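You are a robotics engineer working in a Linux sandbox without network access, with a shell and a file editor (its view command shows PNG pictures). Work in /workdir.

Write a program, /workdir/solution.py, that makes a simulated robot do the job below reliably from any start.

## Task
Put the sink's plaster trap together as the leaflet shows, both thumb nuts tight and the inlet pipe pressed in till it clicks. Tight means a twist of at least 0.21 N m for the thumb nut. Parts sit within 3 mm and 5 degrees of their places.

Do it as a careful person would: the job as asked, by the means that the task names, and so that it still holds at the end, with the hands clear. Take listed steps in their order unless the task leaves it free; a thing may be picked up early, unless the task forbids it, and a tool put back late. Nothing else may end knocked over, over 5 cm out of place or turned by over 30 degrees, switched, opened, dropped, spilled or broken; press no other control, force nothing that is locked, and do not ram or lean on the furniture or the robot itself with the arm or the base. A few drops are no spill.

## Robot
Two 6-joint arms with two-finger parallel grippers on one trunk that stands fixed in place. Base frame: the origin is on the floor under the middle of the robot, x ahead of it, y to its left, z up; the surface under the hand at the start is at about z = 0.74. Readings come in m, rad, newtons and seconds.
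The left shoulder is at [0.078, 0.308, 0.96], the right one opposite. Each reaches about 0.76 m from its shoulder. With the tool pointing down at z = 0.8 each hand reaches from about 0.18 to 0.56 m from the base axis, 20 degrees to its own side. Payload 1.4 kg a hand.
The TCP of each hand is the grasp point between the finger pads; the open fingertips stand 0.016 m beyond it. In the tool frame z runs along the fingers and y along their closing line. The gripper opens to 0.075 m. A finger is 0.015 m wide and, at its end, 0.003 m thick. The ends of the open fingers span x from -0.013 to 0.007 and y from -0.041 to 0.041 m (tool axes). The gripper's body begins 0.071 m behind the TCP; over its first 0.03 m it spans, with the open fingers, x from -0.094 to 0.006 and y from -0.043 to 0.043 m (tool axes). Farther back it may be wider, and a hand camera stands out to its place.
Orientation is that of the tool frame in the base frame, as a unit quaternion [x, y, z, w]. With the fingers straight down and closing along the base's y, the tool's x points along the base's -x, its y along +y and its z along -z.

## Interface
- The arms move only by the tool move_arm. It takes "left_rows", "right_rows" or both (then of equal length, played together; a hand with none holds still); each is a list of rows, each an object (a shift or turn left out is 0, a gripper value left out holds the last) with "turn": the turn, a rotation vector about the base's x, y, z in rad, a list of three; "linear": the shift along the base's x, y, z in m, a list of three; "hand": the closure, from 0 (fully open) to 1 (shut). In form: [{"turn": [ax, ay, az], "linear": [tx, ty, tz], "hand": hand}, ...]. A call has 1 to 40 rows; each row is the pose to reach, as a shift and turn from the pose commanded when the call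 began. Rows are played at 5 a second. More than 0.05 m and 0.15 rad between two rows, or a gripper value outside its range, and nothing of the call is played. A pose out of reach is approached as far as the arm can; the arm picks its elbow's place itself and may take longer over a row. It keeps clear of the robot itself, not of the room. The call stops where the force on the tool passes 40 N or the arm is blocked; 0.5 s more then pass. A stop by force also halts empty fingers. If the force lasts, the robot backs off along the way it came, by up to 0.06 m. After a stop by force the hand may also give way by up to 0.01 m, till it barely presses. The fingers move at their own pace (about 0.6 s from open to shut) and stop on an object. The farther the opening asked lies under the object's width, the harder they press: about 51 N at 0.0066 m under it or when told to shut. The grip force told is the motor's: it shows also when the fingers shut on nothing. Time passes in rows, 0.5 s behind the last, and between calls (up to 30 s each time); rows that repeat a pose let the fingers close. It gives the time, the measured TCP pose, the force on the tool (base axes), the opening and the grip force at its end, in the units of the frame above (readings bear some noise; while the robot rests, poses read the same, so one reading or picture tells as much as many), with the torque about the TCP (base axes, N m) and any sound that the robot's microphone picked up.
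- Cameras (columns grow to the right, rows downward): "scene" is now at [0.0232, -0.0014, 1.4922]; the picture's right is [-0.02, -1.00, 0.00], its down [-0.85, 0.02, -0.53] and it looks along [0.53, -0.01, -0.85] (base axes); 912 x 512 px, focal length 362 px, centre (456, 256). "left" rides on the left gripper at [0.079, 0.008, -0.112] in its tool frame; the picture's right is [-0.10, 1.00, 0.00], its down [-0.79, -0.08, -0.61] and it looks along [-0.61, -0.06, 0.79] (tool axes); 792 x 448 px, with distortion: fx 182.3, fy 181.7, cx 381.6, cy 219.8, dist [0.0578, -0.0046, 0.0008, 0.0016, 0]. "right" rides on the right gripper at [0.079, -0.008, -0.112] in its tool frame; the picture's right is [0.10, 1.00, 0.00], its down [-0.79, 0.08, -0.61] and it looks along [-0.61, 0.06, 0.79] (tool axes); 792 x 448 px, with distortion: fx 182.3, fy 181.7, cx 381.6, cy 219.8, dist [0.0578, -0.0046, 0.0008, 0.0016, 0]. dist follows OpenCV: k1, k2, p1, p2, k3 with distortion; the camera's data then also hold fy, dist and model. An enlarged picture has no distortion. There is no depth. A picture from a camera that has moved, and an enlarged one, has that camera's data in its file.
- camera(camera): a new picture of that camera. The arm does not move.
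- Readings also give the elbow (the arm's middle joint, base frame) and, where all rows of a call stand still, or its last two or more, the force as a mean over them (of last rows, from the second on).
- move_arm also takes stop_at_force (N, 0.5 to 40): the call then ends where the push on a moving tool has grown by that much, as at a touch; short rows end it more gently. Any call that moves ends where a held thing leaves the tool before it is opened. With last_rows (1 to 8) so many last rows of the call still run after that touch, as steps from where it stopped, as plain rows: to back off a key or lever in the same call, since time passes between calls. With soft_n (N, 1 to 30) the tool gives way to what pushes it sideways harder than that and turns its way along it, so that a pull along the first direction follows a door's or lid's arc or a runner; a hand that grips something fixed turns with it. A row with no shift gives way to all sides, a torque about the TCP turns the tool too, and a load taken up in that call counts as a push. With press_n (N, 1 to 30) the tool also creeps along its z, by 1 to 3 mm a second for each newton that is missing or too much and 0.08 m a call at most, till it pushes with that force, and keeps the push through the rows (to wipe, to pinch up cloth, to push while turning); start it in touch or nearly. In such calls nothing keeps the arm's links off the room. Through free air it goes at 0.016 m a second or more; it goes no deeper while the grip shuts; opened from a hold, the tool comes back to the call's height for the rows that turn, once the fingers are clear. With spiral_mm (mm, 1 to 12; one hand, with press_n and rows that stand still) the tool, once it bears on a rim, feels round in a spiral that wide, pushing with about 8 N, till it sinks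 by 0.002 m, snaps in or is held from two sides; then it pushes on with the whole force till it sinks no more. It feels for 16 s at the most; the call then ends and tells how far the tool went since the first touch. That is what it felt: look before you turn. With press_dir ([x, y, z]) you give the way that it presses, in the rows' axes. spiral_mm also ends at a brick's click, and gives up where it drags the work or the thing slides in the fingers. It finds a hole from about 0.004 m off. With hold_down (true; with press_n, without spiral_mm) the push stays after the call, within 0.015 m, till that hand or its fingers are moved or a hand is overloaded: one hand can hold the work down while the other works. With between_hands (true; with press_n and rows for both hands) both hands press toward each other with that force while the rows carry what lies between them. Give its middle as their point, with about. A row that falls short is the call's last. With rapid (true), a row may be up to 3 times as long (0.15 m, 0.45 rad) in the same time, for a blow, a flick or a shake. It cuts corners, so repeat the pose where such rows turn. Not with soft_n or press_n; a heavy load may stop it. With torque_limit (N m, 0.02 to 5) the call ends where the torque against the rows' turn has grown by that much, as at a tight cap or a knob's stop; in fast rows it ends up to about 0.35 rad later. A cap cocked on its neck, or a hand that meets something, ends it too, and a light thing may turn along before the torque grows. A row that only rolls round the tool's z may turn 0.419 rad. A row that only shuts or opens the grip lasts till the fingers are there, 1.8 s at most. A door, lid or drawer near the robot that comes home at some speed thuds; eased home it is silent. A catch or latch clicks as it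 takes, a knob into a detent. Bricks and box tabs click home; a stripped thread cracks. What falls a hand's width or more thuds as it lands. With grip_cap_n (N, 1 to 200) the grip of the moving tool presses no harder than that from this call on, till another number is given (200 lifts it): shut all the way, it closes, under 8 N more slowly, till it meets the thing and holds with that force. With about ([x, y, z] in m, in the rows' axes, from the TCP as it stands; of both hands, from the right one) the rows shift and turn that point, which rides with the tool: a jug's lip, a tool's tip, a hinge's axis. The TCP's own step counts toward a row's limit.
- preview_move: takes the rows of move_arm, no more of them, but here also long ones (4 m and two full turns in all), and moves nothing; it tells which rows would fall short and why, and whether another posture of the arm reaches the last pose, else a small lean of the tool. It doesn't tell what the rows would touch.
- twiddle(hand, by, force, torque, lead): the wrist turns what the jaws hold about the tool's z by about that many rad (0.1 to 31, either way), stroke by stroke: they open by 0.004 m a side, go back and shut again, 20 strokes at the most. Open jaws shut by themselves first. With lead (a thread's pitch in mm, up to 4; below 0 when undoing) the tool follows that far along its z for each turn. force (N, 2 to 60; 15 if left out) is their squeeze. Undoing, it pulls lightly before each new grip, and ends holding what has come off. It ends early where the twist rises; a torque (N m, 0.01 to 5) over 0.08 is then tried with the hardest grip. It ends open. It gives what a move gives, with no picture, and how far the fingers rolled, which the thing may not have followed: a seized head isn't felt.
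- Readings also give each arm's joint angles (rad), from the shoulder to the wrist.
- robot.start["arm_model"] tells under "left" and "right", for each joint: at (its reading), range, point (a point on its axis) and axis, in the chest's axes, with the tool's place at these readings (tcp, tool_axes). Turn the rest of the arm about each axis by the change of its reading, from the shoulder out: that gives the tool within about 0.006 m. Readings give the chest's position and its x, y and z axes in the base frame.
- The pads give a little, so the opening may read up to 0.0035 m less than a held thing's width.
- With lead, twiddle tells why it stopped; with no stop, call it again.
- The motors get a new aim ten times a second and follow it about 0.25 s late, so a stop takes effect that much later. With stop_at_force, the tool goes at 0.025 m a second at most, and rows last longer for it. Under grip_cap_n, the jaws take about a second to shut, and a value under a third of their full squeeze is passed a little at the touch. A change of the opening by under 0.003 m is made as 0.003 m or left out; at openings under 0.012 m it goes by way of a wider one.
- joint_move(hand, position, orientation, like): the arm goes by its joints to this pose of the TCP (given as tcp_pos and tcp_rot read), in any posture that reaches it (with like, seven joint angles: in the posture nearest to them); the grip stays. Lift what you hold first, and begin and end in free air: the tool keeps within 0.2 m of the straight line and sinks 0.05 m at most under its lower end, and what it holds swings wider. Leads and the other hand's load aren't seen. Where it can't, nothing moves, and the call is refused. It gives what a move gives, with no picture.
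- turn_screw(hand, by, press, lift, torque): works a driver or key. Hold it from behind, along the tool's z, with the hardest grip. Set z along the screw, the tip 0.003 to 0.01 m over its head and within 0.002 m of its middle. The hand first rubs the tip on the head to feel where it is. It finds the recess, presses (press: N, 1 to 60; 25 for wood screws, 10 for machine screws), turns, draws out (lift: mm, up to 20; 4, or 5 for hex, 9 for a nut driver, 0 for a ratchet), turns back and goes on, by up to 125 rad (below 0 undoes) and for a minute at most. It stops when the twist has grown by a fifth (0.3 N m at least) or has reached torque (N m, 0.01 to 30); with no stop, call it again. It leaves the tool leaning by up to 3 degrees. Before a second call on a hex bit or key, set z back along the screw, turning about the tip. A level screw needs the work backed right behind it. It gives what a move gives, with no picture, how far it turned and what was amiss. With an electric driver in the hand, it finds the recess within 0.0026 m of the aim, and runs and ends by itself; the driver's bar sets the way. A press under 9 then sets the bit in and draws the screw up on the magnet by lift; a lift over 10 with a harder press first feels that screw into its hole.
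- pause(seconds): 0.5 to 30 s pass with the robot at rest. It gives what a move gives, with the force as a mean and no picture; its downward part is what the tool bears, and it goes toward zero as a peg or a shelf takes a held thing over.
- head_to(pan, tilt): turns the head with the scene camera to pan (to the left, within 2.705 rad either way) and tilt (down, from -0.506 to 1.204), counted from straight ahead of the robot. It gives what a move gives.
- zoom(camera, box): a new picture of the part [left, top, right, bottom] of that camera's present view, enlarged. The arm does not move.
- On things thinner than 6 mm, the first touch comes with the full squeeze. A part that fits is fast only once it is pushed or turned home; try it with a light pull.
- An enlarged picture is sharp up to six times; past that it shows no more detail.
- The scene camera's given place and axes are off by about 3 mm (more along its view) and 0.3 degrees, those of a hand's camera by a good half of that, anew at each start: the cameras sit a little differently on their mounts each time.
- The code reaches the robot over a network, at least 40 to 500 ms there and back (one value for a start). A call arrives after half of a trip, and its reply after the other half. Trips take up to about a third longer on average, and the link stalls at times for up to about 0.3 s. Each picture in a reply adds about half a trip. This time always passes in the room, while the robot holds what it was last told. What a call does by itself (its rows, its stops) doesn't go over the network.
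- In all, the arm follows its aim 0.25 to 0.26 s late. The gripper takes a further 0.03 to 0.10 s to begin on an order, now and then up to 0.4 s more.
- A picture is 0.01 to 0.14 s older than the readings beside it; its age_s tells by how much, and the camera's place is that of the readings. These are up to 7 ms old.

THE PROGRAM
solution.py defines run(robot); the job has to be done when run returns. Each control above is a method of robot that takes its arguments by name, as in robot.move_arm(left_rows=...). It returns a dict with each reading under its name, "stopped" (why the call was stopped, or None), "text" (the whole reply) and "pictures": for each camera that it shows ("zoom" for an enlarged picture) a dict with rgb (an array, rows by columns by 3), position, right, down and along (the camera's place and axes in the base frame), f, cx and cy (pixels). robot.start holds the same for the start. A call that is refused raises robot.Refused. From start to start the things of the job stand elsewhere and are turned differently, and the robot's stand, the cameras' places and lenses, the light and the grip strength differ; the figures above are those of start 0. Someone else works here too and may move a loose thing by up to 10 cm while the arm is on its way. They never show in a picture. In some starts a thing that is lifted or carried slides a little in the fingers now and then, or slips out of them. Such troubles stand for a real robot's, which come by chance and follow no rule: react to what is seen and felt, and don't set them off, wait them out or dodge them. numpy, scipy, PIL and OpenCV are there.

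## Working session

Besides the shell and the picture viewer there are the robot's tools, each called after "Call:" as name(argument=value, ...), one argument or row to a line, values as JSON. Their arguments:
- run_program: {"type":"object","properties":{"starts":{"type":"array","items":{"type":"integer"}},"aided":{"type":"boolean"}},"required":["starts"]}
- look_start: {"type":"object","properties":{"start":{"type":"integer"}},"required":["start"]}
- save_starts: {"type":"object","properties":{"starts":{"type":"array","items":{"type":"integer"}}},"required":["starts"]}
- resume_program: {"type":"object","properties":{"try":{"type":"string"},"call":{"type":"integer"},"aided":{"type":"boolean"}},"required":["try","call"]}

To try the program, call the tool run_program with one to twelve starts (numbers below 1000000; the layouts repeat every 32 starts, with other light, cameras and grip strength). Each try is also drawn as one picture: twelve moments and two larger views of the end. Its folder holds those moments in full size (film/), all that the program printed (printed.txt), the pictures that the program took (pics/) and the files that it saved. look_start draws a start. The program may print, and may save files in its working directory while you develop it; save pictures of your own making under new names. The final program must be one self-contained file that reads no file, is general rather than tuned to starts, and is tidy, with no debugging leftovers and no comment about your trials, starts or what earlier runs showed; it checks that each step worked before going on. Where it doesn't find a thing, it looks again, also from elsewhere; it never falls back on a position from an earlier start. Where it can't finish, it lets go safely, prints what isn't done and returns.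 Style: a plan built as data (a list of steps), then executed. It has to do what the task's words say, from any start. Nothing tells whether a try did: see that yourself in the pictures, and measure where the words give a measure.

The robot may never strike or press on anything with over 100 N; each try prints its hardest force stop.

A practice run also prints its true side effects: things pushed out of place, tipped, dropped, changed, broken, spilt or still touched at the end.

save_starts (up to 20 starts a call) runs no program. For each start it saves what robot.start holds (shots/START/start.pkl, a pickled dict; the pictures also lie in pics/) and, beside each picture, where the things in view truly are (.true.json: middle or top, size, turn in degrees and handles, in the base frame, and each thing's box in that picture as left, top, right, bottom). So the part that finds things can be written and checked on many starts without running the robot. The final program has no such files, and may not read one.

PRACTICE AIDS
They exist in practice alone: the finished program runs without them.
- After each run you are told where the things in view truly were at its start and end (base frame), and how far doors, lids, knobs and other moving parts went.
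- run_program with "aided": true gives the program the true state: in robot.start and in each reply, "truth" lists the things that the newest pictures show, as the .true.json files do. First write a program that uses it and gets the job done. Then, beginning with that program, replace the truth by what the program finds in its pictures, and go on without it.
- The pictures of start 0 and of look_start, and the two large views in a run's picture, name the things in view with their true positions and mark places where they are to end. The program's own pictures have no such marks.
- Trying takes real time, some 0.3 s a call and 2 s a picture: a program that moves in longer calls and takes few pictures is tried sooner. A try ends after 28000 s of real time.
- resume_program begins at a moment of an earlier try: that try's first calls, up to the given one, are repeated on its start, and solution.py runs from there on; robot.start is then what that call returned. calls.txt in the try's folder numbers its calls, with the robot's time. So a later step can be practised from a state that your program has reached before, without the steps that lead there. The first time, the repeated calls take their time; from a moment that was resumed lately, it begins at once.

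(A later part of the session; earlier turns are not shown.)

```bash
cd /workdir; cat src/h_job.py
```

```text
# ---------------------------------------------------------------- skills

THREAD_START, PITCH, FLAT = 6 * MM, 1 * MM, 45
SNUG, TIGHT = 0.18, 0.37
CLICKS = {"click", "snap"}
MOST_HOPS, MOST_TROUBLES = 16, 8


class Fitter:
    """Carries out steps: looks, plans one hop, makes it, and looks again."""

    def __init__(self, robot):
        self.world = World(robot)
        self.planner, self.tank = Planner(self.world), self.world.tank
        self.unsurveyed = list(self.world.arms.values())
        self.origin = None

    # ---- moving and looking

    def begin(self):
        """Park the arms, and find the tank, the weirs and what stands fast round them."""
        world = self.world
        for arm in world.arms.values():
            arm.go([tucked(arm.joints()), PARK])
        world.turn_head(0.0, 1.0)
        view = world.overview()
        for parts in ([self.tank], world.weirs):
            world.locate(view, parts)
            if not any(part.known() for part in parts):
                self.hunt(parts[0])
        world.find_fixtures(world.wide_view())
        world.locate(view, [part for part in world.loose_parts if not part.known()])
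        world.find_table(view)

    def travel(self, arm, goal, opening=None):
        arm.go(self.planner.path(arm, goal, opening or arm.opening), opening=opening)

    def rise(self, arm, height):
        """Draw the hand straight up, as far as it reaches."""
        tools = np.array([shifted(arm.target(), Z * up) for up in np.linspace(0, height, 11)])
        _, spare, room = arm.reach(tools)
        within, arm.trim = np.cumprod((spare > 2 * MM) & (room > 0.02))[1:].sum(), np.zeros(3)
        if within:
            arm.slide(tools[within], free=False)

    def hover(self, arm, point, distances, roll=0.0):
        """Bring the hand to where its camera looks at a point."""
        tools = np.array([pose(point) @ hold_at((0, 0, 0), heading, lean) @ pose(-Z * back)
                          for heading, lean, back in product(range(0, 360, 15), range(0, 61, 10), distances)])
        cost = self.planner.terrain().grasp_cost(arm, shifted(tools, -Z * 0.04), 0.04, 0.04)
        q = arm.reach(tools)[0]
        cost += 10 * np.linalg.norm(tools[:, :3, 3] - point, axis=1) + 3 * np.abs(q[:, 5] - roll)
        if not np.isfinite(cost).any():
            raise Trouble(f"the {arm.side} hand finds no place to look from")
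        self.travel(arm, q[cost.argmin()], 0.04)

    def survey(self, arm):
        """Two looks at the tank from well above it, which show how the arm's joints are set."""
        for roll in (-0.6, 0.6):
            self.hover(arm, self.tank.middle(), (0.14, 0.18, 0.22), roll)
            if not self.world.look(arm.side, [self.world.face(self.tank)], margin=0.04):
                raise Trouble(f"the {arm.side} hand's camera does not show the tank")

    def hunt(self, part):
        """Look for a part from elsewhere: with the hands' cameras, at one patch of the table after another.
        Until the table is mapped, the hands stay high."""
        for arm, y in zip(self.world.arms.values(), (0.17, -0.2)):
            for x in (0.33, 0.5, 0.65):
                if self.world.table:
                    self.hover(arm, np.array([x, y, TABLE]), (0.22, 0.26, 0.3))
                else:
                    arm.go([tucked([0.4])])
                patch = np.array([(x - 0.14, y - 0.22), (x + 0.14, y + 0.22)])
                view = self.world.picture(arm.side, np.array(list(product(*patch.T, [TABLE]))))
                self.world.find(self.world.search(view, patch), part)
                if part.known():
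                    break
            self.travel(arm, PARK)
            if part.known():
                return
        raise Trouble(f"the {part.name} is nowhere to be seen")

    def sight(self, arm, needed, also=(), margin=0.012):
        """Measure parts with the hand's camera; the needed ones must show."""
        seen = self.world.look(arm.side, [*needed, *also], margin=margin)
        for part in needed:
            if part not in seen:
                raise Trouble(f"the {part.name} is not where it was")

    def guides(self):
        """The parts that show where the seats are."""
        return list(dict.fromkeys([self.world.face(self.tank), self.tank]))

    # ---- carrying

    def grips(self, arm, part, skew=0.0):
        """Whether the fingers have stopped at the part's width."""
        return -3.5 * MM < arm.opening + MM - self.planner.handlings[part.name].width < (3.5 + skew / 2) * MM

    def check_grip(self, arm):
        if not self.grips(arm, arm.held):
            part, arm.held = arm.held, None
            part.lose()
            raise Trouble(f"the {part.name} is not in the fingers")

    def take(self, hop):
        arm, part, how = hop.arm, hop.part, hop.grasp

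        def grip_pose(height):
            return shifted(part.pose() @ how.take, Z * height)

        self.travel(arm, arm.solve(grip_pose(0.045)), self.planner.handlings[part.name].width + how.play)
        self.sight(arm, [self.world.face(part)], margin=0.025)
        arm.slide(grip_pose(0.02))
        self.sight(arm, [self.world.face(part)])
        for _ in range(2):
            if abs(arm.error()[2]) > 3 * MM:
                arm.take_up()
            arm.slide(grip_pose(0), free=False)
            if abs(arm.error()[2]) < 3 * MM:
                break
        if gap(arm.pose(), grip_pose(0))[0] > 7 * MM:
            raise Trouble(f"the fingers do not get round the {part.name}")
        taken = inv(arm.pose()) @ part.pose()
        arm.grip(0)
        if not self.grips(arm, part, how.skew):
            raise Trouble(f"the fingers miss the {part.name}")
        arm.held = part
        part.put(arm.pose() @ shifted(inv(how.hold), (apply(taken @ how.take, PAD) - PAD) * (1, 0, 1)),
                 gripped(2 + how.skew / 15, 3 + how.skew / 4), arm, PAD)

    def lift(self, arm, height):
        self.rise(arm, height)
        self.check_grip(arm)
        self.sight(arm, [arm.held])

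    def release(self, arm, T, deviations, parent=None):
        """Open the fingers and note that the part is left at T."""
        part, arm.held = arm.held, None
        arm.grip(self.planner.handlings[part.name].width + RELEASE_PLAY)
        part.put(T, deviations, parent)

    def set_down(self, arm, goal):
        part, lift = arm.held, self.planner.handlings[arm.held.name].lift

        def tool_at(height):
            return shifted(goal, Z * height) @ inv(part.relative())

        self.travel(arm, arm.solve(tool_at(lift)))
        self.check_grip(arm)
        self.world.look(arm.side, [part])
        arm.slide(tool_at(-2 * MM), 0.008, free=False)
        self.release(arm, goal, loose(3, 3))
        self.rise(arm, lift)

    def drag(self, arm, goal):
        self.rise(arm, 3 * MM)
        arm.slide(shifted(goal, Z * 3 * MM) @ inv(self.tank.relative()), 0.01, free=False)
        arm.slide(goal @ inv(self.tank.relative()), free=False)
        self.release(arm, goal, loose(6, 4))
        self.rise(arm, 0.045)

    # ---- fitting

    def height(self, step):
        """How far the step's part is above its seat."""
        return (inv(self.tank.pose()) @ step.part.pose())[2, 3] - step.seat[2, 3]

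    def tool_over(self, hop, height, turn=0.0):
        """The tool's pose with the held part at a height above its seat, turned clockwise by some degrees."""
        goal = shifted(hop.goal, Z * (height + hop.step.seat[2, 3] - hop.goal[2, 3]))
        return self.tank.pose() @ goal @ spin(Z, -turn * DEG) @ inv(hop.part.relative())

    def enter(self, hop):
        """Bring the held part into the mouth of its seat; a nut is turned on by half a turn."""
        arm, part, step = hop.arm, hop.part, hop.step
        turn = -90 * (step.fasten == "screw")
        self.travel(arm, arm.solve(self.tool_over(hop, step.hover, turn)))
        self.check_grip(arm)
        self.sight(arm, [part, self.world.face(self.tank)])
        for attempt in range(4):
            arm.slide(self.tool_over(hop, step.mouth + 7 * MM, turn), free=False)
            self.sight(arm, [part], self.guides())
            self.world.look("scene", [part] + self.guides())
            heights = step.mouth + np.r_[np.linspace(6, -6, 12), np.linspace(-6, -14, 8)] * MM
            arm.shake([self.tool_over(hop, max(height, -4 * MM), turn) for height in heights], 0.6 + 0.2 * attempt)
            if turn:
                arm.bear([self.tool_over(hop, THREAD_START, turn * (1 - 2 * share)) for share in eased(15)],
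                         3, part.middle())
            self.check_grip(arm)
            if self.height(step) < step.inside:
                return
            self.rise(arm, 0.025)
        raise Trouble(f"the {part.name} does not go in")

    def lower(self, hop):
        arm, step, drop = hop.arm, hop.step, hop.goal[2, 3] - hop.step.seat[2, 3]
        arm.slide(self.tool_over(hop, drop - 2 * MM), 0.008, free=False)
        left = max(self.height(step) - drop, 0)
        self.release(arm, self.tank.pose() @ shifted(hop.goal, Z * (left - drop)),
                     spread((1, 1, 2 + drop / MM / 4), 1), self.tank)
        self.rise(arm, step.hover - drop - 0.03)

    def stroke(self, arm, nut, stops, force, limit):
        """Roll the open fingers back round a nut, grip it and turn it on from stop to stop (degrees) till the
        twist passes a limit, bearing down so that the tank stays put. Returns the last twist and stop."""
        def tool(roll):
            top = apply(nut.pose(), Z * NUT_HEIGHT * MM)
            out = top - arm.links(PARK)[0, :3, 3]
            return hold_at(top / MM, np.arctan2(out[1], out[0]) / DEG - roll, 0)

        def rolls(start, end, pace):
            return [tool(start + (end - start) * share) for share in eased(abs(end - start) / pace)]

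        arm.bear(rolls(arm.roll(), stops[0], 15), 0, nut.middle())
        self.tank.put(self.tank.pose(), loose(1.5, 4), pivot=nut.middle())
        self.world.belief.doubt(nut.name, spread((0, 0, 0.7), 0))
        self.sight(arm, [self.world.lid], [nut])
        arm.slide(tool(stops[0]), free=False)
        arm.grip(0)
        if not self.grips(arm, nut):
            raise Trouble(f"the fingers miss the {nut.name}")
        point = between(nut.pose(), self.tank.pose(), 0.25)[:3, 3]
        arm.bear([tool(stops[0])] * 4, np.linspace(0.25, 1, 4) * force, point)
        for start, stop in zip(stops, stops[1:]):
            twist = arm.roll_torque(arm.bear(rolls(start, stop, 12), force, point))
            if twist > limit:
                break
        nut.local[2, 3] = max(nut.local[2, 3] - (stop - stops[0]) / 360 * PITCH, (RIM + LID_THICKNESS) * MM)
        arm.bear([arm.pose()] * 3, np.linspace(0.6, 0, 3) * force, point)
        arm.grip(0.044)
        return twist, stop

    def screw(self, hop):
        """Run a nut down in long strokes, then take it by its flats till two short ones in a row are hard."""
        arm, nut, step = hop.arm, hop.part, hop.step
        self.release(arm, self.tank.pose() @ shifted(hop.goal, Z * self.height(step)),
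                     spread((0.3, 0.3, 1), 0.3), self.tank)
        twist, stop, tight = 0.0, 0, 0
        for _ in range(30):
            if twist < SNUG:
                force = 10 if self.height(step) < 4 * MM else 4
                twist, stop = self.stroke(arm, nut, np.arange(-90, 91, FLAT), force, SNUG)
            else:
                twist, stop = self.stroke(arm, nut, stop % FLAT + np.arange(-FLAT, 1, 15), 24, TIGHT)
                tight = tight + 1 if twist > TIGHT else 0
            if tight == 2:
                return self.rise(arm, 0.03)
        raise Trouble(f"the {nut.name} does not get tight")

    def press(self, hop):
        """Push harder and harder till the part is heard to click."""
        arm, part, step = hop.arm, hop.part, hop.step
        self.world.sounds.clear()
        for force in (5, 12, 18, 22, 26, 30, 34):
            arm.bear([self.tool_over(hop, self.height(step) - MM)] * 4, force, part.middle())
            if clicked := CLICKS & set(self.world.sounds):
                break
        arm.bear([arm.pose()] * 3, np.linspace(0.6, 0, 3) * force, part.middle())
        self.release(arm, self.tank.pose() @ hop.goal, spread((1, 1, 3), 2), self.tank)
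        self.rise(arm, 0.035)
        if not clicked:
            raise Trouble(f"the {part.name} does not click")

    # ---- one step

    def make(self, hop):
        arm, part, step = hop.arm, hop.part, hop.step
        entered = step and step.entered()
        if arm.held is not part:
            self.origin = None if part.parent else part.pose()
            self.take(hop)
            if part is self.tank:
                return self.drag(arm, hop.goal)
            if not entered:
                self.lift(arm, step.hover if self.origin is None and step else self.planner.handlings[part.name].lift)
        if not step:
            return self.set_down(arm, hop.goal)
        if entered:
            hop.goal = hop.goal @ spin(Z, yaw_of(inv(self.tank.pose() @ hop.goal) @ part.pose()))
        else:
            self.enter(hop)
        getattr(self, step.fasten)(hop)
        self.world.look(arm.side, self.guides() + [part])

    def seated(self, step):
        """Whether the step's part is on its seat, as far as a close picture shows."""
        if step.part.parent is not self.tank:
            return False
        view = self.world.picture("scene", surface(self.tank, coarse=True), 0.03)
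        self.world.measure(view, self.guides()[0])
        if self.world.measure(view, step.part) is False:
            step.part.lose()
            return False
        aside, above, turn = step.off()
        return np.hypot(aside, max(above, 0)) < 3 * MM and turn < 5 * DEG

    def withdraw(self, keep):
        """Park the arms. Unless told to keep it, a hand first puts back what it holds."""
        for arm in self.world.arms.values():
            if arm.held is self.tank:
                self.release(arm, self.tank.pose(), loose(6, 4))
            elif arm.held and self.origin is None:
                self.release(arm, arm.held.pose(), spread(3, 4), self.tank)
            elif arm.held:
                self.rise(arm, 0.1)
                if not keep:
                    self.set_down(arm, self.origin)
            if np.abs(arm.joints() - PARK).max() > 0.1:
                if not arm.held:
                    arm.grip(min(arm.opening + 0.012, FULL_OPENING))
                    self.rise(arm, 0.05)
                self.travel(arm, PARK)

    def advance(self, steps):
        """Look, and make the next hop towards the steps. Returns the step that it has completed, if any."""
        self.world.take_stock()
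        if not self.tank.known():
            self.hunt(self.tank)
        while self.unsurveyed:
            self.survey(self.unsurveyed[0])
            self.travel(self.unsurveyed.pop(0), PARK)
        self.planner.easiest_first(steps)
        if not steps[0].part.known():
            self.hunt(steps[0].part)
        hop = self.planner.next_hop(steps)
        self.planner.failures.append(hop)
        self.make(hop)
        self.planner.failures.pop()
        self.travel(hop.arm, PARK)
        return hop.step if hop.step and self.seated(hop.step) else None

    def complete_one(self, steps):
        """Complete one of the steps that are due; the later ones have a say in where things are put."""
        troubles = 0
        for _ in range(MOST_HOPS):
            try:
                self.withdraw(keep=troubles % 2)
                if step := self.advance(steps):
                    return step
            except Trouble as trouble:
                print(f"Trying again: {trouble}.")
                troubles += 1
            if troubles == MOST_TROUBLES:
                break
        raise Trouble("too many tries")


def run(robot):
    fitter = Fitter(robot)
    plan = assembly(fitter.world)
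    steps = list(plan)
    try:
        fitter.begin()
        while steps:
            step = fitter.complete_one(steps)
            steps.remove(step)
            print(f"Done: {step.name}.")
        steps = [step for step in plan if not fitter.seated(step)]
    except (Trouble, robot.Refused) as trouble:
        print(f"Stopping: {trouble}.")
        with suppress(Trouble, robot.Refused):
            fitter.withdraw(keep=False)
    print("Not done: " + "; ".join(step.name for step in steps) if steps else "The trap is put together.")
```

```bash
cd /workdir; cat src/g_plan.py
```

```text
# ---------------------------------------------------------------- ways to hold the parts

PAD = np.array([-2, 0, 8]) * MM
RELEASE_PLAY = 9 * MM


def hold_at(point, heading, lean):
    """The tool with its pads at a point (mm): pointing down, leaned towards x, then turned about z."""
    return pose(np.array(point) * MM) @ spin(Z, heading * DEG) @ spin(Y, np.pi - lean * DEG) @ pose(-PAD)


@dataclass
class Grasp:
    """Tool poses in the part's frame: where the fingers shut, and where they then hold it. They come
    with so much play, and askew by so many degrees."""
    take: np.ndarray
    hold: np.ndarray
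    play: float
    skew: float
    cost: float


def grasp(point, heading, lean, cost=0.0, skew=0):
    return Grasp(hold_at(point, heading + skew, lean), hold_at(point, heading, lean), 0.04 if abs(skew) > 10 else 0.02,
                 abs(skew), cost + min((lean / 50) ** 2, 1) + (skew / 15) ** 2)


@dataclass
class Handling:
    """The grasps of a part, its width in them, its lift off the table and the poses it is set down in."""
    grasps: list
    width: float
    lift: float
    stands: list = field(default_factory=list)

    def each(self, name):
        return np.array([getattr(grasp, name) for grasp in self.grasps])


def weir_handling(colour):
    """By the middle of the top edge, or, from afar, by a corner and askew."""
    top = WEIR_HEIGHTS[colour]
    return Handling([grasp((0, 0, top - 9), 90, lean) for lean in range(-40, 41, 10)]
                    + [grasp((0, -40, top - depth), 90, lean, 5 - depth / 3, skew) for depth, lean, skew
                       in product((6, 9), (40, 50, 57, 63, 66, 69), range(-51, 52, 3))], 5 * MM, 0.1)


def handlings():
    upright = [np.eye(4)]
    nut = Handling([grasp((0, 0, 11.5), 0, lean) for lean in (-30, -15, 0, 15, 25, 32, 38, 44, 50)],
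                   28 * MM, 0.045, upright)
    return {
        **{colour + " weir": weir_handling(colour) for colour in SLOTS},
        "tank": Handling([grasp((0, y, 79), heading, lean) for y, heading, lean
                          in product((-68, 68), (90, 270), range(-50, 51, 10))], 29 * MM, 0.045),
        "lid": Handling([grasp((x, 0, 17), heading, lean, (x / 40) ** 2) for x, heading, lean
                         in product((-12, 2, 18, 33), (0, 180), range(-45, 46, 15))],
                        14.5 * MM, 0.05, turned(np.eye(4), 30)),
        "basket": Handling([grasp((0, 0, 68), 0, lean) for lean in range(-100, 101, 10)], 48 * MM, 0.07,
                           upright * 4 + turned(lying(basket_shape(), 87 * DEG), 30)),
        "first nut": nut,
        "second nut": nut,
        "pipe": Handling([grasp((0, 0, 52), 0, lean) for lean in range(-100, 101, 10)], 42 * MM, 0.06,
                         upright * 4 + turned(lying(pipe_shape(), 83 * DEG), 30)),
    }


# ---------------------------------------------------------------- obstacles and reach

def shortage(value, least, ample):
    """A cost that grows from 0 to 1 as a value falls from ample to least, and is infinite below."""
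    share = np.maximum(ample - value, 0) / (ample - least)
    return np.where(share > 1, np.inf, share ** 2)


def reach_cost(arm, tools, rise):
    """How hard it is for the arm to be at the tool poses and that far above them."""
    costs = []
    for height in (0, rise):
        _, spare, room = arm.reach(shifted(tools, Z * height))
        costs.append(2 * shortage(spare, 3 * MM, 0.035) + 2 * shortage(room, 0.08, 0.35))
    radius = np.linalg.norm(tools[..., :2, 3] - arm.links(PARK)[0, :2, 3], axis=-1)
    return np.maximum(*costs) + 0.3 * radius


def surface(part, T=None, coarse=False):
    """Points on a part where it is, or at the given poses."""
    step = 2.5 * part.shape.step if coarse else 0.6 * part.shape.step
    return apply(part.pose() if T is None else T, part.shape.cloud(step))


class Terrain:
    """The heights of the things on the table, each widened by a few margins."""

    CELL, CORNER, CELLS = 2 * MM, np.array([-0.1, -0.8]), np.array([560, 800])
    MARGINS = np.array([2, 6, 12, 24]) * MM

    def __init__(self, *clouds):
        points = np.vstack(clouds)
        heights = np.zeros(self.CELLS, np.float32)
        np.maximum.at(heights.ravel(), self.index(points), points[:, 2])
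        discs = [cv2.getStructuringElement(cv2.MORPH_ELLIPSE, (size, size))
                 for size in 2 * np.rint(self.MARGINS / self.CELL).astype(int) + 1]
        self.levels = [cv2.dilate(heights, disc).ravel() + np.float32(0.7 * margin)
                       for disc, margin in zip(discs, self.MARGINS)]

    def index(self, points):
        row, column = (np.clip((points[..., k] - self.CORNER[k]) / self.CELL, 0, self.CELLS[k] - 1).astype(np.int32)
                       for k in (0, 1))
        return row * self.CELLS[1] + column

    def cost(self, poses, points, prices, above_table=-1.0):
        """For a cloud at each of the poses, the price of the widest margin that it keeps (or of none)."""
        kept = []
        for batch in np.array_split(poses.astype(np.float32), len(poses) // 500 + 1):
            p = np.swapaxes(batch[:, :3, :3] @ points.T.astype(np.float32) + batch[:, :3, 3:], 1, 2)
            cells, z = self.index(p), p[..., 2]
            kept.append(sum((z > level[cells]).all(1) for level in self.levels) * (z.min(1) > TABLE + above_table))
        return np.array(prices, float)[np.concatenate(kept)]

    def hand_cost(self, tools, opening):
        opening = round(opening / MM)
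        cost = self.cost(tools, finger_points(opening), (np.inf, 1.5, 0.3, 0, 0), 0.5 * MM)
        free = np.isfinite(cost)
        lowest = apply(tools[free], palm_points(opening))[..., 2].min(1, initial=np.inf)
        cost[free] += (self.cost(tools[free], palm_points(opening), (np.inf, np.inf, 2.5, 0.6, 0))
                       + 2 * shortage(lowest - TABLE, 0, 0.018))
        return cost

    def arm_cost(self, arm, q, opening):
        *frames, tools = arm.links(q)
        cost = self.hand_cost(tools, opening)
        for shape, poses in zip(LINK_SHAPES[1:], frames[1:]):
            free = np.isfinite(cost)
            cost[free] += self.cost(poses[free], shape.cloud(0.036), (np.inf, np.inf, np.inf, 1, 0))
        return cost

    def grasp_cost(self, arm, tools, opening, rise):
        """The cost of reach and of tight spots for an array of tool poses."""
        cost = reach_cost(arm, tools, rise)
        free = np.isfinite(cost)
        cost[free] += self.arm_cost(arm, arm.reach(tools[free])[0], opening)
        return cost


# ---------------------------------------------------------------- routes

HOP_COST, DRAG_COST = 3.0, 3.0


@dataclass(eq=False)
class Step:
    """A part, its seat in the tank's frame and the skill that fastens it. Steps with one number may go in
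    any order. Heights count from the seat: the part comes down from hover, meets its guides at mouth
    and is well in them at inside. It may be let go at any of the drops."""
    number: int
    name: str
    part: Part
    seat: np.ndarray
    hover: float
    mouth: float
    inside: float
    fasten: str = "lower"
    most_lean: float = 50 * DEG
    drops: tuple = (0.0,)

    def off(self):
        """How far the part, which is on the tank, is beside its seat, above it and turned from it."""
        T = self.part.relative()
        shift = apply(T, self.part.shape.middle) - apply(self.seat, self.part.shape.middle)
        return np.hypot(*shift[:2]), shift[2], self.part.shape.turn_between(self.seat, T)

    def entered(self):
        if not isinstance(self.part.parent, Part):
            return False
        aside, above, turn = self.off()
        return aside < 4 * MM and above < self.inside and turn < 5 * DEG


@dataclass
class Hop:
    """One carry. Its goal is on the table or, with a step, in the tank's frame."""
    arm: Arm
    part: Part
    grasp: Grasp
    goal: np.ndarray
    step: Step = None


def variants(part, poses):
    """The poses with each of the turns that make no difference to the part."""
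    count = part.shape.symmetry
    return poses[..., None, :, :] @ spin(Z, np.arange(count) * 2 * np.pi / count)


class Planner:
    """Chooses arms, grasps, resting places and paths."""

    def __init__(self, world):
        self.world, self.arms, self.tank = world, list(world.arms.values()), world.tank
        self.handlings = handlings()
        self.failures = []

    def terrain(self, but=()):
        held = [arm.held for arm in self.arms]
        return Terrain(self.world.clutter + Z * 0.04, *map(surface, self.world.known([*but, *held])))

    def table(self, terrain, part, poses, taking, rise):
        """Costs by arm, pose, grasp and variant of taking the part at, or bringing it to, the poses."""
        handling = self.handlings[part.name]
        tools = variants(part, poses)[:, None] @ handling.each("take" if taking else "hold")[:, None]
        plays = handling.each("play") if taking else np.full(len(handling.grasps), RELEASE_PLAY)
        costs = np.empty((2, *tools.shape[:3]))
        for play in set(plays):
            costs[:, :, plays == play] = [terrain.grasp_cost(arm, tools[:, plays == play], handling.width + play, rise)
                                          for arm in self.arms]
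        return costs + taking * handling.each("cost")[:, None]

    def take_costs(self, part, without=()):
        """By arm, grasp and variant, for the part where it is. A full hand can only keep what it has."""
        handling = self.handlings[part.name]
        costs = self.table(self.terrain(without), part, part.pose()[None], True, handling.lift)[:, 0]
        for hop in self.failures:
            if hop.part is part:
                unlike = np.array([np.hypot(gap(grasp.hold, hop.grasp.hold)[1] / DEG, grasp.skew - hop.grasp.skew)
                                   for grasp in handling.grasps])
                costs[self.arms.index(hop.arm)] += 0.3 + np.exp(-(unlike[:, None] / 12) ** 2)
        costs[[bool(arm.held) or part.parent in self.arms for arm in self.arms]] = np.inf
        if part.parent in self.arms:
            unlike = np.abs(handling.each("hold") @ part.relative() - np.eye(4)).sum((1, 2))
            costs[self.arms.index(part.parent), unlike.argmin()] = 0
        return costs

    def easiest_first(self, steps):
        """Sort the steps that are due by how well their parts can be taken."""
        due = [step for step in steps if step.number == steps[0].number]
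        steps[:len(due)] = sorted(due, key=lambda step: self.take_costs(step.part).min() if step.part.known() else np.inf)

    def movable(self, steps):
        return [step for step in steps
                if step.part.known() and step.part.parent is None and self.handlings[step.part.name].stands]

    def seat_costs(self, step, places):
        """By arm, place of the tank, grasp and variant; also the poses of the variants in the tank's frame."""
        handling, tank = self.handlings[step.part.name], self.tank.pose()
        drops = np.repeat(step.drops, step.part.shape.symmetry)
        seats = shifted(np.tile(variants(step.part, step.seat), (len(step.drops), 1, 1)), drops[:, None] * Z)
        holds, which = np.unique(handling.each("hold").round(9), axis=0, return_inverse=True)
        tools = seats @ holds[:, None]
        own = self.terrain([part for part in self.world.parts if part.root() is not self.tank or part is step.part])
        base = own.hand_cost((tank @ tools).reshape(-1, 4, 4), handling.width + RELEASE_PLAY).reshape(tools.shape[:2])
        base += drops / 0.02
        base[tilt_of(tools @ spin(Y, np.pi)) > step.most_lean + DEG] = np.inf
        free = np.isfinite(base)
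        rise = (step.hover - np.broadcast_to(drops, base.shape)[free])[:, None]
        rolls = (-90, 0, 90) if step.fasten == "screw" else (0,)
        costs = np.full((2, len(places), *base.shape), np.inf)
        for arm, cost in zip(self.arms, costs):
            cost[:, free] = base[free] + np.max(
                [reach_cost(arm, places[:, None] @ tools[free] @ spin(Z, roll * DEG), rise) for roll in rolls], 0)
        return costs[:, :, which.ravel()], seats

    def spots(self, terrain, part):
        """Poses in which the part can be set down clear of everything, and their costs."""
        grid = product(np.arange(0.21, 0.62, 0.025), np.arange(-0.35, 0.36, 0.035), self.handlings[part.name].stands)
        poses = np.array([shifted(T, (x, y, TABLE)) for x, y, T in grid]).reshape(-1, 4, 4)
        cloud = surface(part, np.eye(4), coarse=True)
        cost = terrain.cost(poses, cloud, (np.inf, np.inf, np.inf, 1, 0))
        cost[~self.world.on_top(apply(poses, np.clip(cloud, -0.07, 0.07) * (1, 0.7, 1)), 0.012).all(1)] = np.inf
        free = np.random.default_rng(0).permutation(np.flatnonzero(np.isfinite(cost)))[:500]
        return poses[free], cost[free]

    def route(self, step, place=None, swept=None):
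        """The first hop of the cheapest chain of carries that seats the part. With a place for the tank
        and the points that it sweeps on its way there, the part waits clear of those."""
        part, handling = step.part, self.handlings[step.part.name]
        terrain, take = self.terrain(but=[part]), self.take_costs(part)
        seat, seats = self.seat_costs(step, (self.tank.pose() if place is None else place)[None])
        seat = seat[:, 0]
        if place is None:
            tools = self.tank.pose() @ seats @ handling.each("hold")[:, None]
            for arm, cost in zip(self.arms, seat):
                free = np.isfinite(cost)
                cost[free] += terrain.arm_cost(arm, arm.reach(tools[free])[0], handling.width + RELEASE_PLAY) / 2
        chains = [] if swept is not None else [(seat, seats, step)]
        if handling.stands and not step.entered() and (not chains or (take.min(2) + seat.min(2)).min() > HOP_COST):
            spots, spot_costs = self.spots(terrain, part)
            give = self.table(terrain, part, spots, False, handling.lift) + spot_costs[:, None, None]
            again = give.min(3) + handling.each("cost") + HOP_COST
            to_go = seat.min(2)
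            extra = 0 if swept is None else Terrain(swept).cost(
                spots, surface(part, np.eye(4), coarse=True), (np.inf, np.inf, np.inf, 3, 0))
            for _ in range(2 * bool(len(spots))):
                resting = (again + to_go[:, None]).min((0, 2)) + extra
                onward = (give + resting[:, None, None]).swapaxes(1, 2).reshape(*to_go.shape, -1)
                chains.append((onward, variants(part, spots).reshape(-1, 4, 4), None))
                to_go, extra = onward.min(2), 0
        totals = np.array([take.min(2) + costs.min(2) for costs, _, _ in chains])
        if not np.isfinite(totals).any():
            raise Trouble(f"there is no way to bring the {part.name} to its place")
        chain, a, g = np.unravel_index(totals.argmin(), totals.shape)
        (costs, goals, seating), chosen = chains[chain], handling.grasps[g]
        chosen = replace(chosen, take=variants(part, np.eye(4))[take[a, g].argmin()] @ chosen.take)
        return Hop(self.arms[a], part, chosen, goals[costs[a, g].argmin()], seating)

    def step_costs(self, step, places):
        """What a step would cost with the tank at each of the places."""
        take = np.full((2, 1), HOP_COST) if not step.part.known() else self.take_costs(step.part).min(2)
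        if self.handlings[step.part.name].stands:
            take = np.minimum(take, take.min() + HOP_COST + self.handlings[step.part.name].each("cost"))
        return (self.seat_costs(step, places)[0].min(3) + take[:, None]).min((0, 2))

    def drag(self, steps):
        """A hop that brings the tank to where the steps are easiest, or one that clears its way there;
        None if it is best left where it is."""
        world, here = self.world, self.tank.pose()
        if self.step_costs(steps[0], here[None])[0] < HOP_COST:
            return None
        grid = product(np.arange(0.28, 0.58, 0.025), np.arange(-0.24, 0.25, 0.03), np.arange(-60, 61, 15) * DEG)
        places = np.array([here] + [on_table(x, y, yaw_of(here) + turn) for x, y, turn in grid])
        cloud = surface(self.tank, np.eye(4), coarse=True)
        places = places[world.on_top(apply(places, cloud[cloud[:, 2] < MM]), 0.012).all(1)
                        | (np.arange(len(places)) == 0)]
        ways = np.array([[between(here, T, share) for share in (0.2, 0.4, 0.6, 0.8, 1)] for T in places])
        movable = self.movable(steps)
        fixed = self.terrain([step.part for step in movable] + [part for part in world.parts if part.root() is self.tank])
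        cost = fixed.cost(ways.reshape(-1, 4, 4), cloud, (np.inf, np.inf, 3, 1, 0)).reshape(-1, 5).max(1)
        cost[0] = 0
        places, ways, cost = (a[np.isfinite(cost)] for a in (places, ways, cost))
        pull = self.table(fixed, self.tank, places, False, 0.045)[..., 0] + self.take_costs(self.tank)[:, None, :, 0]
        blocked = np.array([Terrain(surface(step.part)).cost(ways.reshape(-1, 4, 4), cloud, (1, 1, 1, 0, 0))
                            .reshape(-1, 5).max(1) for step in movable]).reshape(-1, len(places))
        cost += DRAG_COST + pull.min((0, 2)) + HOP_COST * blocked.sum(0)
        cost[0] = 0
        free = np.isfinite(cost)
        cost[free] += self.step_costs(steps[0], places[free])
        free = np.isfinite(cost)
        for step in steps[1:]:
            later = np.minimum(self.step_costs(step, places[free]), 100)
            cost[free] += np.minimum(later, later.min(initial=100) + 2 * DRAG_COST)
        best = cost.argmin()
        if best == 0:
            return None
        if blocked[:, best].any():
            swept = np.vstack([surface(self.tank, between(here, places[best], share)) for share in np.linspace(0, 1, 9)])
            return self.route(movable[blocked[:, best].argmax()], places[best], swept)
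        a, g = np.unravel_index(pull[:, best].argmin(), pull[:, best].shape)
        return Hop(self.arms[a], self.tank, self.handlings["tank"].grasps[g], places[best])

    def make_room(self, steps):
        """A hop that takes away what keeps the hands from the first step's part; None if nothing does."""
        part, movable = steps[0].part, self.movable(steps[1:])
        now = self.take_costs(part)
        if now.min() < HOP_COST:
            return None
        costs = self.take_costs(part, [step.part for step in movable])
        a, g, variant = np.unravel_index(costs.argmin(), costs.shape)
        if not costs.min() + HOP_COST < now[a].min():
            return None
        tool = variants(part, part.pose())[variant] @ self.handlings[part.name].grasps[g].take
        hand = apply(tool, hand_shape(60, True).cloud(5 * MM))
        nearest = min(movable, key=lambda step: distance.cdist(surface(step.part, coarse=True), hand).min())
        return self.route(nearest, self.tank.pose(), hand[hand[:, 2] < TABLE + 0.1])

    def next_hop(self, steps):
        return self.make_room(steps) or self.drag(steps) or self.route(steps[0])

    def path(self, arm, goal, opening):
        """Joint angles to pass through to get to the goal with a wide berth."""
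        terrain, start = self.terrain(), arm.joints()

        def detours(q):
            above, spare, room = arm.reach(np.array([shifted(arm.links(q)[3], Z * up) for up in (0.05, 0.12)]))
            raised = list(above[(spare > 3 * MM) & (room > 0.03)])
            return [[]] + [[via] for via in raised] + [
                before + [tucked(q)] for before in [[]] + [[via] for via in raised]]

        def leg_cost(a, b):
            length = gap(forward(arm.side, a), forward(arm.side, b))[0] + 0.15 * np.abs(b - a).max()
            q = np.linspace(a, b, int(length / 0.012) + 2)
            tools, width = arm.links(q)[3], round(opening / MM)
            clouds = [finger_points(width)] + ([surface(arm.held, arm.held.relative(), True)] if arm.held else [])
            tight = terrain.arm_cost(arm, q, opening) + sum(
                terrain.cost(tools, cloud, (np.inf, 8, 3, 0.5, 0), 0.01) for cloud in clouds)
            return length * (1 + 4 * np.minimum(tight, 1000).mean()) + 0.05, np.isfinite(tight[1:]).all()

        best, legs = (np.inf, None), {}
        for out, back in product(detours(start), detours(goal)):
            points = [start, *out, *back[::-1], goal]
                key = a.tobytes() + b.tobytes()
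                legs[key] = legs.get(key) or leg_cost(a, b)
            costs, free = zip(*(legs[a.tobytes() + b.tobytes()] for a, b in zip(points, points[1:])))
            if all(free) and sum(costs) < best[0]:
                best = sum(costs), points[1:]
        if best[1] is None:
            raise Trouble(f"the {arm.side} arm finds no free way")
        return best[1]


def assembly(world):
    """The plan: the steps of the leaflet, in its order."""
    def at(x=0, y=0, z=0):
        return pose(np.array([x, y, z]) * MM)

    lid_top = RIM + LID_THICKNESS
    return [
        *(Step(1, f"slide the {weir.name} into its slots", weir, at(x=slot, z=FLOOR), 0.105, 0.08, 0.07,
               most_lean=70 * DEG, drops=(0, 0.015, 0.03, 0.045)) for weir, slot in zip(world.weirs, SLOTS.values())),
        Step(2, "stand the basket in its ring", world.basket, at(x=INLET_X, z=FLOOR), 0.105, 0.0094, 0.003),
        Step(3, "put the lid on", world.lid, at(z=RIM), 0.045, 0.02, 0.01),
        *(Step(4, f"tighten the {nut.name}", nut, at(y=y, z=lid_top), 0.045, 0.016, 0.009, "screw", 0)
          for nut, y in zip(world.nuts, (-STUD_Y, STUD_Y))),
        Step(5, "press the inlet pipe in", world.pipe, at(x=INLET_X, z=lid_top + 1), 0.045, 0.015, 0.006,
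             "press", 20 * DEG),
    ]
```

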